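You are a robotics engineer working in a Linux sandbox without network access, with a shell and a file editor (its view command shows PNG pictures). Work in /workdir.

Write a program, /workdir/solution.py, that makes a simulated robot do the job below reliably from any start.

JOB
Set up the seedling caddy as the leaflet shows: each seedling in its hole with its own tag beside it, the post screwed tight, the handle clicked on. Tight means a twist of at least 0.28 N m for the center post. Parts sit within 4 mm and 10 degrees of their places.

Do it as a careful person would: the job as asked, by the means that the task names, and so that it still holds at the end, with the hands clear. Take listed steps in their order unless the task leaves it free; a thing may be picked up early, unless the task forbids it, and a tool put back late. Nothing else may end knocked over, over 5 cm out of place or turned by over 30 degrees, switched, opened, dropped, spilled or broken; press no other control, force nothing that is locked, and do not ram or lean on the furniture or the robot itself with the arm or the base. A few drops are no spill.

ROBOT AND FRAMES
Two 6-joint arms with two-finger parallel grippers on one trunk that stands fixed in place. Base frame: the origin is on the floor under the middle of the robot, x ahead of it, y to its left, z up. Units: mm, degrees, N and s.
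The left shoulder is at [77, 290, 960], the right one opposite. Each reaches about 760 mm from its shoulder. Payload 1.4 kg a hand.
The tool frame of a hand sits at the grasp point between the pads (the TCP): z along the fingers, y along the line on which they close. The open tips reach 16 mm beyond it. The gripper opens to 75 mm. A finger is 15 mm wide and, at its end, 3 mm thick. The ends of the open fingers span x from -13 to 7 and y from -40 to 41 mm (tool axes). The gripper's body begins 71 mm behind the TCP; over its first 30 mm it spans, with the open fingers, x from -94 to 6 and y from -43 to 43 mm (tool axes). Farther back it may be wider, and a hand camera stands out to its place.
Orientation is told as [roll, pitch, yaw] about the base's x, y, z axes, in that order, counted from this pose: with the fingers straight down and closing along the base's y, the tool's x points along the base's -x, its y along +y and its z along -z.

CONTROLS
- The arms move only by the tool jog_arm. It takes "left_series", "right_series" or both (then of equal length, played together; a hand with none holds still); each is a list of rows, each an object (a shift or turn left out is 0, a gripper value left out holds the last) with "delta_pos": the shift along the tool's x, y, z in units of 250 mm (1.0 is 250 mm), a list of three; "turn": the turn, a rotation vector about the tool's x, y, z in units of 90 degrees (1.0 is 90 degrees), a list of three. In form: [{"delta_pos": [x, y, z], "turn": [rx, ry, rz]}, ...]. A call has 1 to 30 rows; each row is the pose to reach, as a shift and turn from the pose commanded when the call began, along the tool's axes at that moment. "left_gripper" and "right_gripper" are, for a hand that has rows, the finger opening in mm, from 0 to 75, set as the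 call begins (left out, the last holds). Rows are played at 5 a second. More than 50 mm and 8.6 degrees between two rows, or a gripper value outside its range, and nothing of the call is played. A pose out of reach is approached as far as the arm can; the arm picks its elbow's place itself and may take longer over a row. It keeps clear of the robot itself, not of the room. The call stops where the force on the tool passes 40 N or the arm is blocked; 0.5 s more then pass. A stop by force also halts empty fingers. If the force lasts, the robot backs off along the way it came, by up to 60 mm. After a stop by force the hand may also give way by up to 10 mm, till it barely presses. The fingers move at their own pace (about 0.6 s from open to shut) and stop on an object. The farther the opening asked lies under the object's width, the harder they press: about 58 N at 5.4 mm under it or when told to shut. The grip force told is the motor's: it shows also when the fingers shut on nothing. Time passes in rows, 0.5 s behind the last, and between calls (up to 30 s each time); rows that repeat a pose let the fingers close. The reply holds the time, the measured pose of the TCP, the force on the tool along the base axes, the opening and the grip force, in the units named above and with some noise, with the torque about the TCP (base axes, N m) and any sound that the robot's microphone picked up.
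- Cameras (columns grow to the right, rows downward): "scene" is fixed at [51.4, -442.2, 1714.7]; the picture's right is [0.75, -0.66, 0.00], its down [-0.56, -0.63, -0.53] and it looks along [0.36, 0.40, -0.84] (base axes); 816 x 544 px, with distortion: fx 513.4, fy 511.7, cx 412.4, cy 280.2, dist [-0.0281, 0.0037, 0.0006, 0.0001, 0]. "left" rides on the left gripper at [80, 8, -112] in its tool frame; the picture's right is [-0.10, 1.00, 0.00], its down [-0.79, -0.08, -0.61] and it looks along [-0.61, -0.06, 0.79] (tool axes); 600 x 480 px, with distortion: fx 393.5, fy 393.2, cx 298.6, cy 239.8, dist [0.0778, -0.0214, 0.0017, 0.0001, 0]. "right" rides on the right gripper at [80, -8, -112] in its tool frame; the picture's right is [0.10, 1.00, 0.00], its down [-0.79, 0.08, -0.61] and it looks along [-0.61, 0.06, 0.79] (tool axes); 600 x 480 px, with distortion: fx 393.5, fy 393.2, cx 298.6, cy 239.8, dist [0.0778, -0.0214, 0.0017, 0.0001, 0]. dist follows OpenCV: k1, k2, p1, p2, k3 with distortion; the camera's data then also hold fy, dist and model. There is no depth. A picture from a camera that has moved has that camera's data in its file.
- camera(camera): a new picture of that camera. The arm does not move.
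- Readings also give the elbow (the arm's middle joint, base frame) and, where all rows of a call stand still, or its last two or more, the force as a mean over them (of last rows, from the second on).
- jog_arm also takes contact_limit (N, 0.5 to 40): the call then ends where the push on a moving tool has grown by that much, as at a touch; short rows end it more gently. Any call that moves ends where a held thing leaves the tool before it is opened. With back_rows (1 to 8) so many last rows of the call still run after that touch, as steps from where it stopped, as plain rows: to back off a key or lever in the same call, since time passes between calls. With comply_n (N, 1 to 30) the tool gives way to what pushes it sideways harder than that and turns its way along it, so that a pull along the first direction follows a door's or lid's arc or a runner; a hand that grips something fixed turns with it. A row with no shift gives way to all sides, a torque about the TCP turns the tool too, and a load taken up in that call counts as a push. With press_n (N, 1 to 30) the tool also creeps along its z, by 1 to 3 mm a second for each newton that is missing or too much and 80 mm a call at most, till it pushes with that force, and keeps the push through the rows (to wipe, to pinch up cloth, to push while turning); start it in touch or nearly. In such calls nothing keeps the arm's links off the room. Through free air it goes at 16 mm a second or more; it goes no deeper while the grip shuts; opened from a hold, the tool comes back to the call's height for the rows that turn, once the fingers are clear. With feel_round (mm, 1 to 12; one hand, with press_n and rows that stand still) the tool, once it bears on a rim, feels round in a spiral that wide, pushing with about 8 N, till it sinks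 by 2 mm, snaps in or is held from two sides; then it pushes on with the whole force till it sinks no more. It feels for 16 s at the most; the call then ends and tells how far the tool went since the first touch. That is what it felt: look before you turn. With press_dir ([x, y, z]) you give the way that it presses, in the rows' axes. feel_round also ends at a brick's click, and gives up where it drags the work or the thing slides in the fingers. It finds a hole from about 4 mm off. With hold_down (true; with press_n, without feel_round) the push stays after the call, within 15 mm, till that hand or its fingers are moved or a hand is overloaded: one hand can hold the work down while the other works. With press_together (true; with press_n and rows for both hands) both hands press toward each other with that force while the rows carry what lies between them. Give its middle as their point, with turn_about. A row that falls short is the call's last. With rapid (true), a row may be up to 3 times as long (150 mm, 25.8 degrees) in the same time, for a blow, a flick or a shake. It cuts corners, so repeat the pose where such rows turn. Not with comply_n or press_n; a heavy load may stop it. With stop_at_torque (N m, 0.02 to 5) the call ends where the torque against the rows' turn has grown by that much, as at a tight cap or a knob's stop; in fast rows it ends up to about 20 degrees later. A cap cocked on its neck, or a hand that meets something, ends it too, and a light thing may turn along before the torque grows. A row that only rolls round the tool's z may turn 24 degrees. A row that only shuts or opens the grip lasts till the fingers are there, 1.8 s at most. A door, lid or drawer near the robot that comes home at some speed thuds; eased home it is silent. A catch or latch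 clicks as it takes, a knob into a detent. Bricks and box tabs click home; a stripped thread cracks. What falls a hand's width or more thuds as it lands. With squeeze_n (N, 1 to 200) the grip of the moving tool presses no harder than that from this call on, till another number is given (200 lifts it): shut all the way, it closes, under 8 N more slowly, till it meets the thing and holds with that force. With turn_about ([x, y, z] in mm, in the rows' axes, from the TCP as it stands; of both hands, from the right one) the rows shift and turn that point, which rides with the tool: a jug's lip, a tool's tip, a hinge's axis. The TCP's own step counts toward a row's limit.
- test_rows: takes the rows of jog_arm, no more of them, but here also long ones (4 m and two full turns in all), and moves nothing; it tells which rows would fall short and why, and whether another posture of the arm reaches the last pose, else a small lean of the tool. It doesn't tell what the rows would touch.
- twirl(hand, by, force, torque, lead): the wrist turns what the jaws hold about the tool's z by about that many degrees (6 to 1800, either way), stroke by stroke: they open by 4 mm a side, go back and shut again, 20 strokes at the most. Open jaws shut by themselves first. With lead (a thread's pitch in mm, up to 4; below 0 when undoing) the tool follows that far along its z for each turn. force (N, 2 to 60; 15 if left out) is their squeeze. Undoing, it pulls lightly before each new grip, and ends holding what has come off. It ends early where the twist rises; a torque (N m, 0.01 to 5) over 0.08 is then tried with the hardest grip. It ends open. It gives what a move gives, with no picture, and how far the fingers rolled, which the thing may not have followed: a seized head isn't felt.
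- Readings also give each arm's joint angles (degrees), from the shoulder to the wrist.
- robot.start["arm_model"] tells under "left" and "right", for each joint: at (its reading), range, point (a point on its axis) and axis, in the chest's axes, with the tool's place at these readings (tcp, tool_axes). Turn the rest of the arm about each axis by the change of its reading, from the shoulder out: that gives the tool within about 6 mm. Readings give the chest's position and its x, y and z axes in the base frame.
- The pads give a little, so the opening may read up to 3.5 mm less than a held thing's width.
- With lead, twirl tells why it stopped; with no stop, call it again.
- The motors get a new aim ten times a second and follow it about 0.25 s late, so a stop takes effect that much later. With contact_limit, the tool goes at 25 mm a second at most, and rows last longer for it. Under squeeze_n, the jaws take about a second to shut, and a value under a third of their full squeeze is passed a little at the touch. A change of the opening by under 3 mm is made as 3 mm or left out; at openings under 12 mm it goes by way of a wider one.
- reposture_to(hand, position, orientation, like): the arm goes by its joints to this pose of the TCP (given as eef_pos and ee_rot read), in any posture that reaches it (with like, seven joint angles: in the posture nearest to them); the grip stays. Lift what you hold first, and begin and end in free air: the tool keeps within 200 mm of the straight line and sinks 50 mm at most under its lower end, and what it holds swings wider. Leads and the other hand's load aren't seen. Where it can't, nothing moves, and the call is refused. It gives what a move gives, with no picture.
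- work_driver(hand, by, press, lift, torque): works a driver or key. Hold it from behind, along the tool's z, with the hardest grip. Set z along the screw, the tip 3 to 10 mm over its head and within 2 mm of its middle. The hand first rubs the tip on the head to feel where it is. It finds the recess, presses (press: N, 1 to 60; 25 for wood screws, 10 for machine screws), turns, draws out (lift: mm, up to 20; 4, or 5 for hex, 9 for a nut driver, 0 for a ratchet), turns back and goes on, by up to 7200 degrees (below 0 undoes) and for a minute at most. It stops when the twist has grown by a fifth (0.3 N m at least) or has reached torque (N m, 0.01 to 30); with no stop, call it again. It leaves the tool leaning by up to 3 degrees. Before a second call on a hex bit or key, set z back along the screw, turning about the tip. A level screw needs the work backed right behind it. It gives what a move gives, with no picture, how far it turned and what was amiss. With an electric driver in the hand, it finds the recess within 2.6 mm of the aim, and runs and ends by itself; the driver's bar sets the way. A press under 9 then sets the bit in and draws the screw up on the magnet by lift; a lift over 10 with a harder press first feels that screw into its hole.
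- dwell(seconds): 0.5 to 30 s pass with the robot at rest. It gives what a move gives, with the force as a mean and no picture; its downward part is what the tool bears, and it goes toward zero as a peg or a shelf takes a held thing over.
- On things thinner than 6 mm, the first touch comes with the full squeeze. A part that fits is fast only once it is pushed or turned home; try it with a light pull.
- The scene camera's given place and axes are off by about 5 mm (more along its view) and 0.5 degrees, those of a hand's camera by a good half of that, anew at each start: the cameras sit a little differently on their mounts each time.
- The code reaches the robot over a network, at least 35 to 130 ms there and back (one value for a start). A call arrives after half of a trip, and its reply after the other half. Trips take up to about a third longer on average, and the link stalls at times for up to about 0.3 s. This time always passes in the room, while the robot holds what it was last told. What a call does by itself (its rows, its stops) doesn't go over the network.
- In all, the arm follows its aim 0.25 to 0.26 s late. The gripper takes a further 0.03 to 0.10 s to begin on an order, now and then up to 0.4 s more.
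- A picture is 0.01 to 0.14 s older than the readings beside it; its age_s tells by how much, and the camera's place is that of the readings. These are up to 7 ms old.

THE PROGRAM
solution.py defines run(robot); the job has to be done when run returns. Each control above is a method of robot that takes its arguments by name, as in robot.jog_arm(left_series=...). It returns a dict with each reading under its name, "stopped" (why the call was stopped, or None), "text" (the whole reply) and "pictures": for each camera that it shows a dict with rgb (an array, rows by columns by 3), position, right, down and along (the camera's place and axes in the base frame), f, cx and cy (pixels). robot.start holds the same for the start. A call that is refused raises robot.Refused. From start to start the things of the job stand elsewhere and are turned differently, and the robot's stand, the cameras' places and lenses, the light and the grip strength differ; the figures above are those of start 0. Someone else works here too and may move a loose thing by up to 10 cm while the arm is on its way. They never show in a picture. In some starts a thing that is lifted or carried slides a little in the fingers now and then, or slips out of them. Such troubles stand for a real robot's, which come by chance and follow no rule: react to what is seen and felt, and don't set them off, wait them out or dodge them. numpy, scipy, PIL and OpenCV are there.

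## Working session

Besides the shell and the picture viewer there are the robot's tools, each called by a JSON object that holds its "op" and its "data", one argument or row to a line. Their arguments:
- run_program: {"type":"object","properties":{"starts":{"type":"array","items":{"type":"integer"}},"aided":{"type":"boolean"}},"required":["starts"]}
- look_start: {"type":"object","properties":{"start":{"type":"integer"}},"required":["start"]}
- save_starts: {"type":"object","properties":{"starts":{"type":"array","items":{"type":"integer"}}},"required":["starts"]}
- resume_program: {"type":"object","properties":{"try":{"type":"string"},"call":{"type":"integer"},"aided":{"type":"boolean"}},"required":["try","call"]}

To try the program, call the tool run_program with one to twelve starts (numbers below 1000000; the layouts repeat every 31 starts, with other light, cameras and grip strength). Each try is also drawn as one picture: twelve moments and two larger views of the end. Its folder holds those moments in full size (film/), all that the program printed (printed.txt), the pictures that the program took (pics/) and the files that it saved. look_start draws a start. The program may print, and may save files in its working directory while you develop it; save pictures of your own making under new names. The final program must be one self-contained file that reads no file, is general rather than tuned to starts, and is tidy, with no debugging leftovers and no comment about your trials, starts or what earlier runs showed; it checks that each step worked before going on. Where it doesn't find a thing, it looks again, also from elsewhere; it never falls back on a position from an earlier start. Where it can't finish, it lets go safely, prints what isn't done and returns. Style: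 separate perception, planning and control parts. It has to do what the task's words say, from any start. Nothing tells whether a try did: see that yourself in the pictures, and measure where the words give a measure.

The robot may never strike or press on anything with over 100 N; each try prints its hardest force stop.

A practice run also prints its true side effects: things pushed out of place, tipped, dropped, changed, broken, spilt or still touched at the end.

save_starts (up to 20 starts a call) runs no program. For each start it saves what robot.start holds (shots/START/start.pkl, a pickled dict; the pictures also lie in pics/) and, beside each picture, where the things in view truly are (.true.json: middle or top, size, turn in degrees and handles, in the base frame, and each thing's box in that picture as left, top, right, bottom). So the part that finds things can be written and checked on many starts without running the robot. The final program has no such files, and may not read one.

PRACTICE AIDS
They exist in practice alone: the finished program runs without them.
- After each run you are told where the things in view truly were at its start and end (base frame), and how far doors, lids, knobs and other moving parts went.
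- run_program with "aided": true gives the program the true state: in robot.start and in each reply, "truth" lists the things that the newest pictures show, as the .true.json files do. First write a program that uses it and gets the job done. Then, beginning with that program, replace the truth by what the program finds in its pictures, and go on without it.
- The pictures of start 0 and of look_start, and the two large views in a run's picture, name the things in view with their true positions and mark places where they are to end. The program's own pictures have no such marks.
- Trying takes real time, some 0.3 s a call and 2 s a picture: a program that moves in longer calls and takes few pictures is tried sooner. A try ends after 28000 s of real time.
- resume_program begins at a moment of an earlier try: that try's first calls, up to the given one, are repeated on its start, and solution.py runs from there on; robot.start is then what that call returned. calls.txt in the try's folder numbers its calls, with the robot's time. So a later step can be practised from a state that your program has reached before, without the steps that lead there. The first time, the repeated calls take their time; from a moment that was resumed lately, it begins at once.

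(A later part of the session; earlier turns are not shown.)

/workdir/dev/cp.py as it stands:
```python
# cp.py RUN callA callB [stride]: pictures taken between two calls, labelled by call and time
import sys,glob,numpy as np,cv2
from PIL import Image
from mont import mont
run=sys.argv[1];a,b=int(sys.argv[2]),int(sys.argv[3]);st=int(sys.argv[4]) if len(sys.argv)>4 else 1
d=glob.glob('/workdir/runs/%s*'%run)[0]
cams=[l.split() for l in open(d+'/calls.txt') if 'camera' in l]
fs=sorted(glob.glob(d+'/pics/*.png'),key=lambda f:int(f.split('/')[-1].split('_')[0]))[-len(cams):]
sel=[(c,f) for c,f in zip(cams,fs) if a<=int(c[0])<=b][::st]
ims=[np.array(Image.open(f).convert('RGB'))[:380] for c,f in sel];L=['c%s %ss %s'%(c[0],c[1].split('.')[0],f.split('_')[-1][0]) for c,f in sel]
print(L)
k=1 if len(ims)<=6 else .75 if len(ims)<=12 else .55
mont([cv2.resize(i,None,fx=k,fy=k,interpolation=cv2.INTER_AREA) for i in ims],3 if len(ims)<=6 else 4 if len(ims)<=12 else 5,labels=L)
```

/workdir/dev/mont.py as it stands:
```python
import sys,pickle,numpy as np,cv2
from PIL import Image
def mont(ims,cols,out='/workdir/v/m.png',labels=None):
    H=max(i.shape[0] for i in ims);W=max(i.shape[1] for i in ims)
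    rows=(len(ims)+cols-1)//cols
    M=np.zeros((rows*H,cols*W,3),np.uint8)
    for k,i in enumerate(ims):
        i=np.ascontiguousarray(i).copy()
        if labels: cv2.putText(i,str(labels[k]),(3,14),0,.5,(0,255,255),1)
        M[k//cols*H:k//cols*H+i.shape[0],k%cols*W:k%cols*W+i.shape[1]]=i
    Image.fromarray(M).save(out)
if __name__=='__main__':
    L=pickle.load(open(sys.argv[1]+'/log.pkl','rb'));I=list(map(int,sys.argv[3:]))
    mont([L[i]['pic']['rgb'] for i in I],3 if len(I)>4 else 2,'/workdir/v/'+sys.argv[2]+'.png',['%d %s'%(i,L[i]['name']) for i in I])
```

View /workdir/v/m.png

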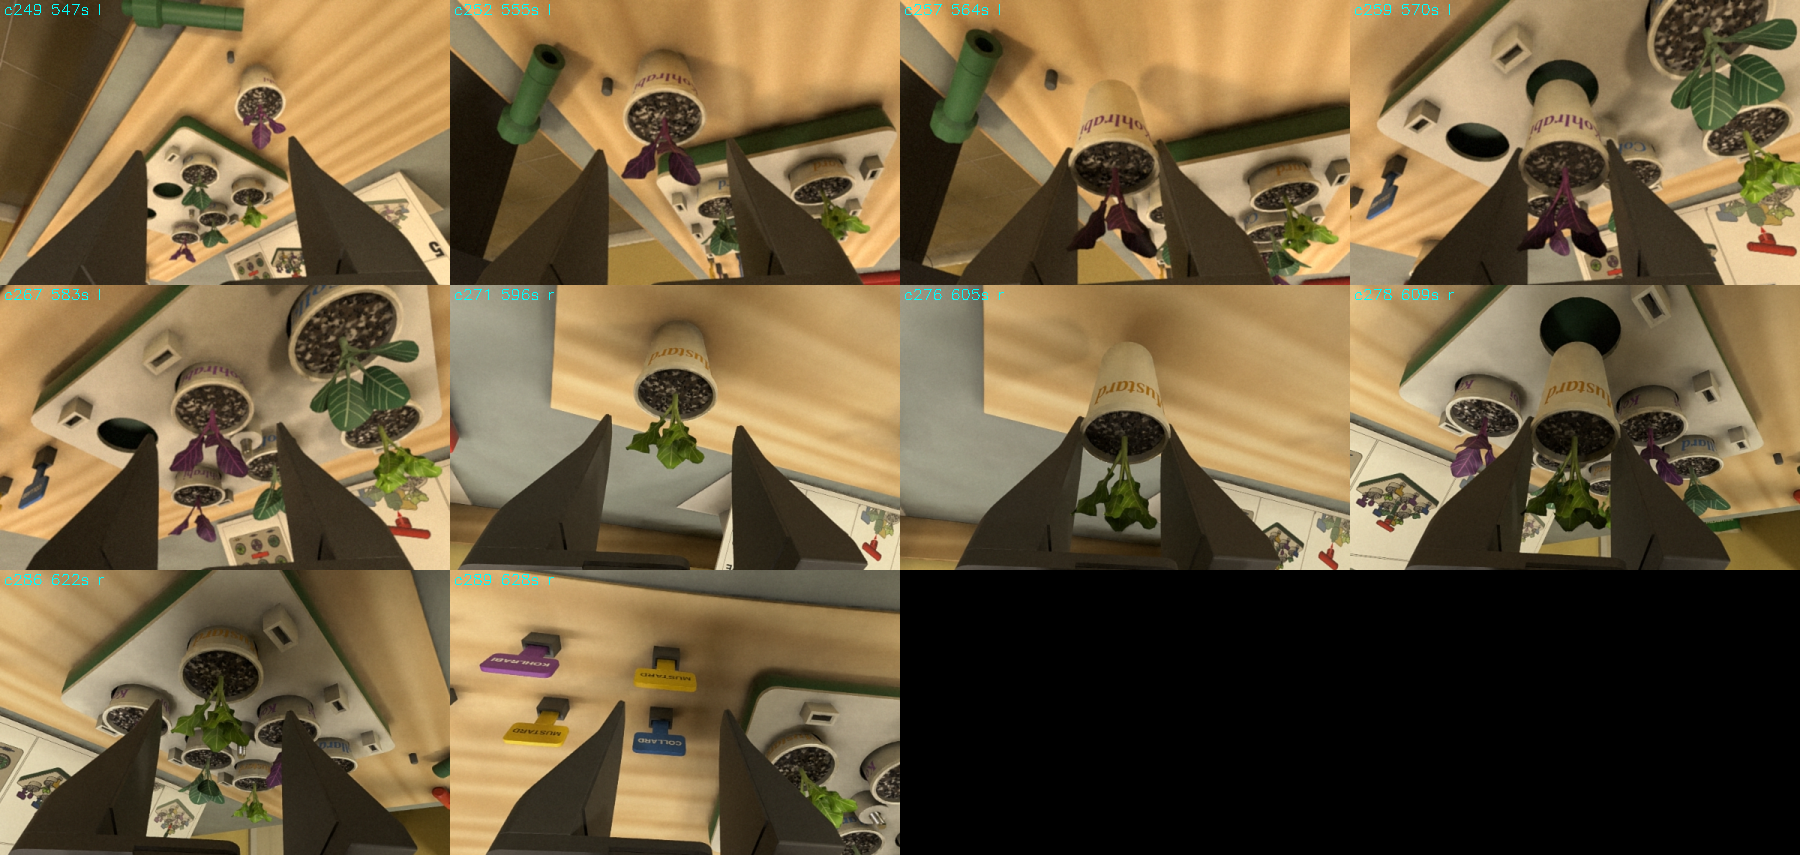

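```bash
cd /workdir/dev; python3 cp.py 058_start286 215 251; cmp /workdir/solution.py clean_v12.py && echo FINAL-CLEAN
```

```text
['c222 488s l', 'c224 495s l', 'c230 505s l', 'c232 509s l', 'c240 527s l', 'c242 530s l', 'c249 547s l']
FINAL-CLEAN
```

View /workdir/v/m.png

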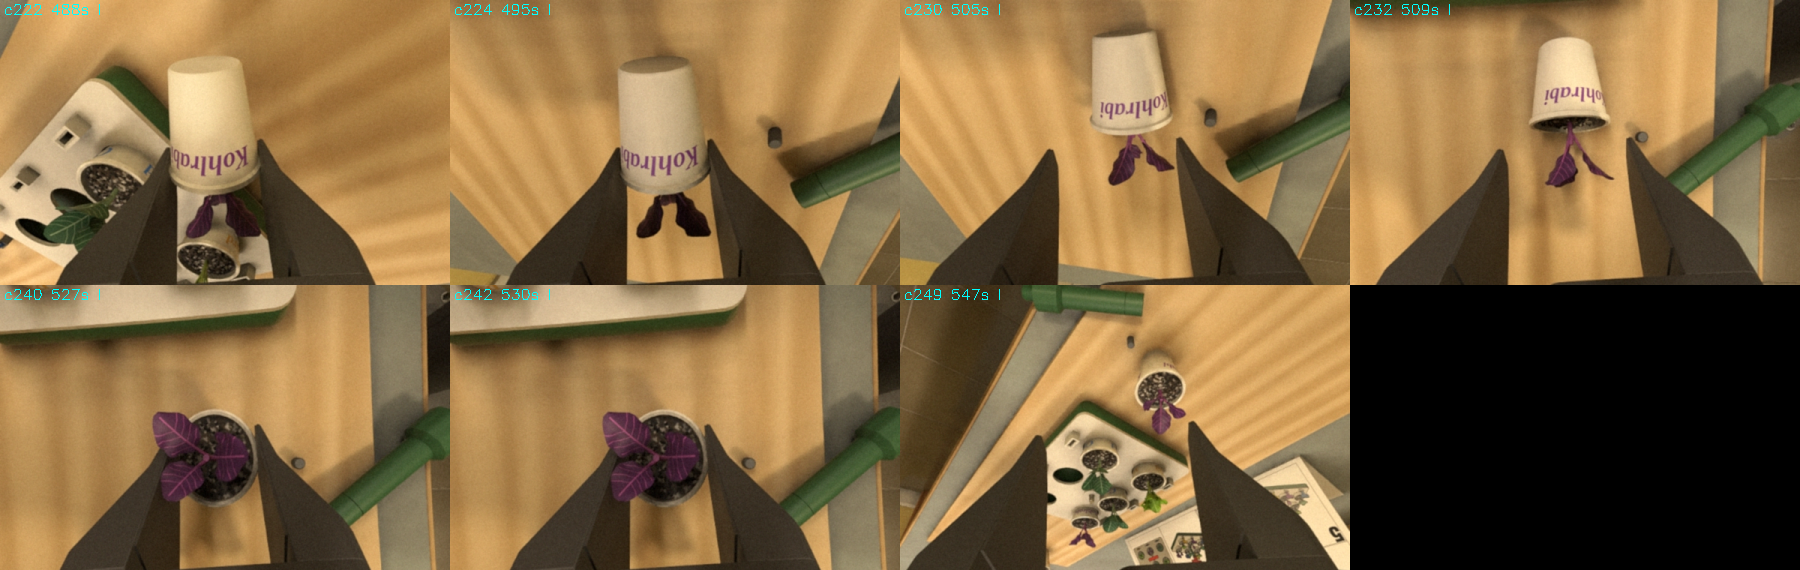

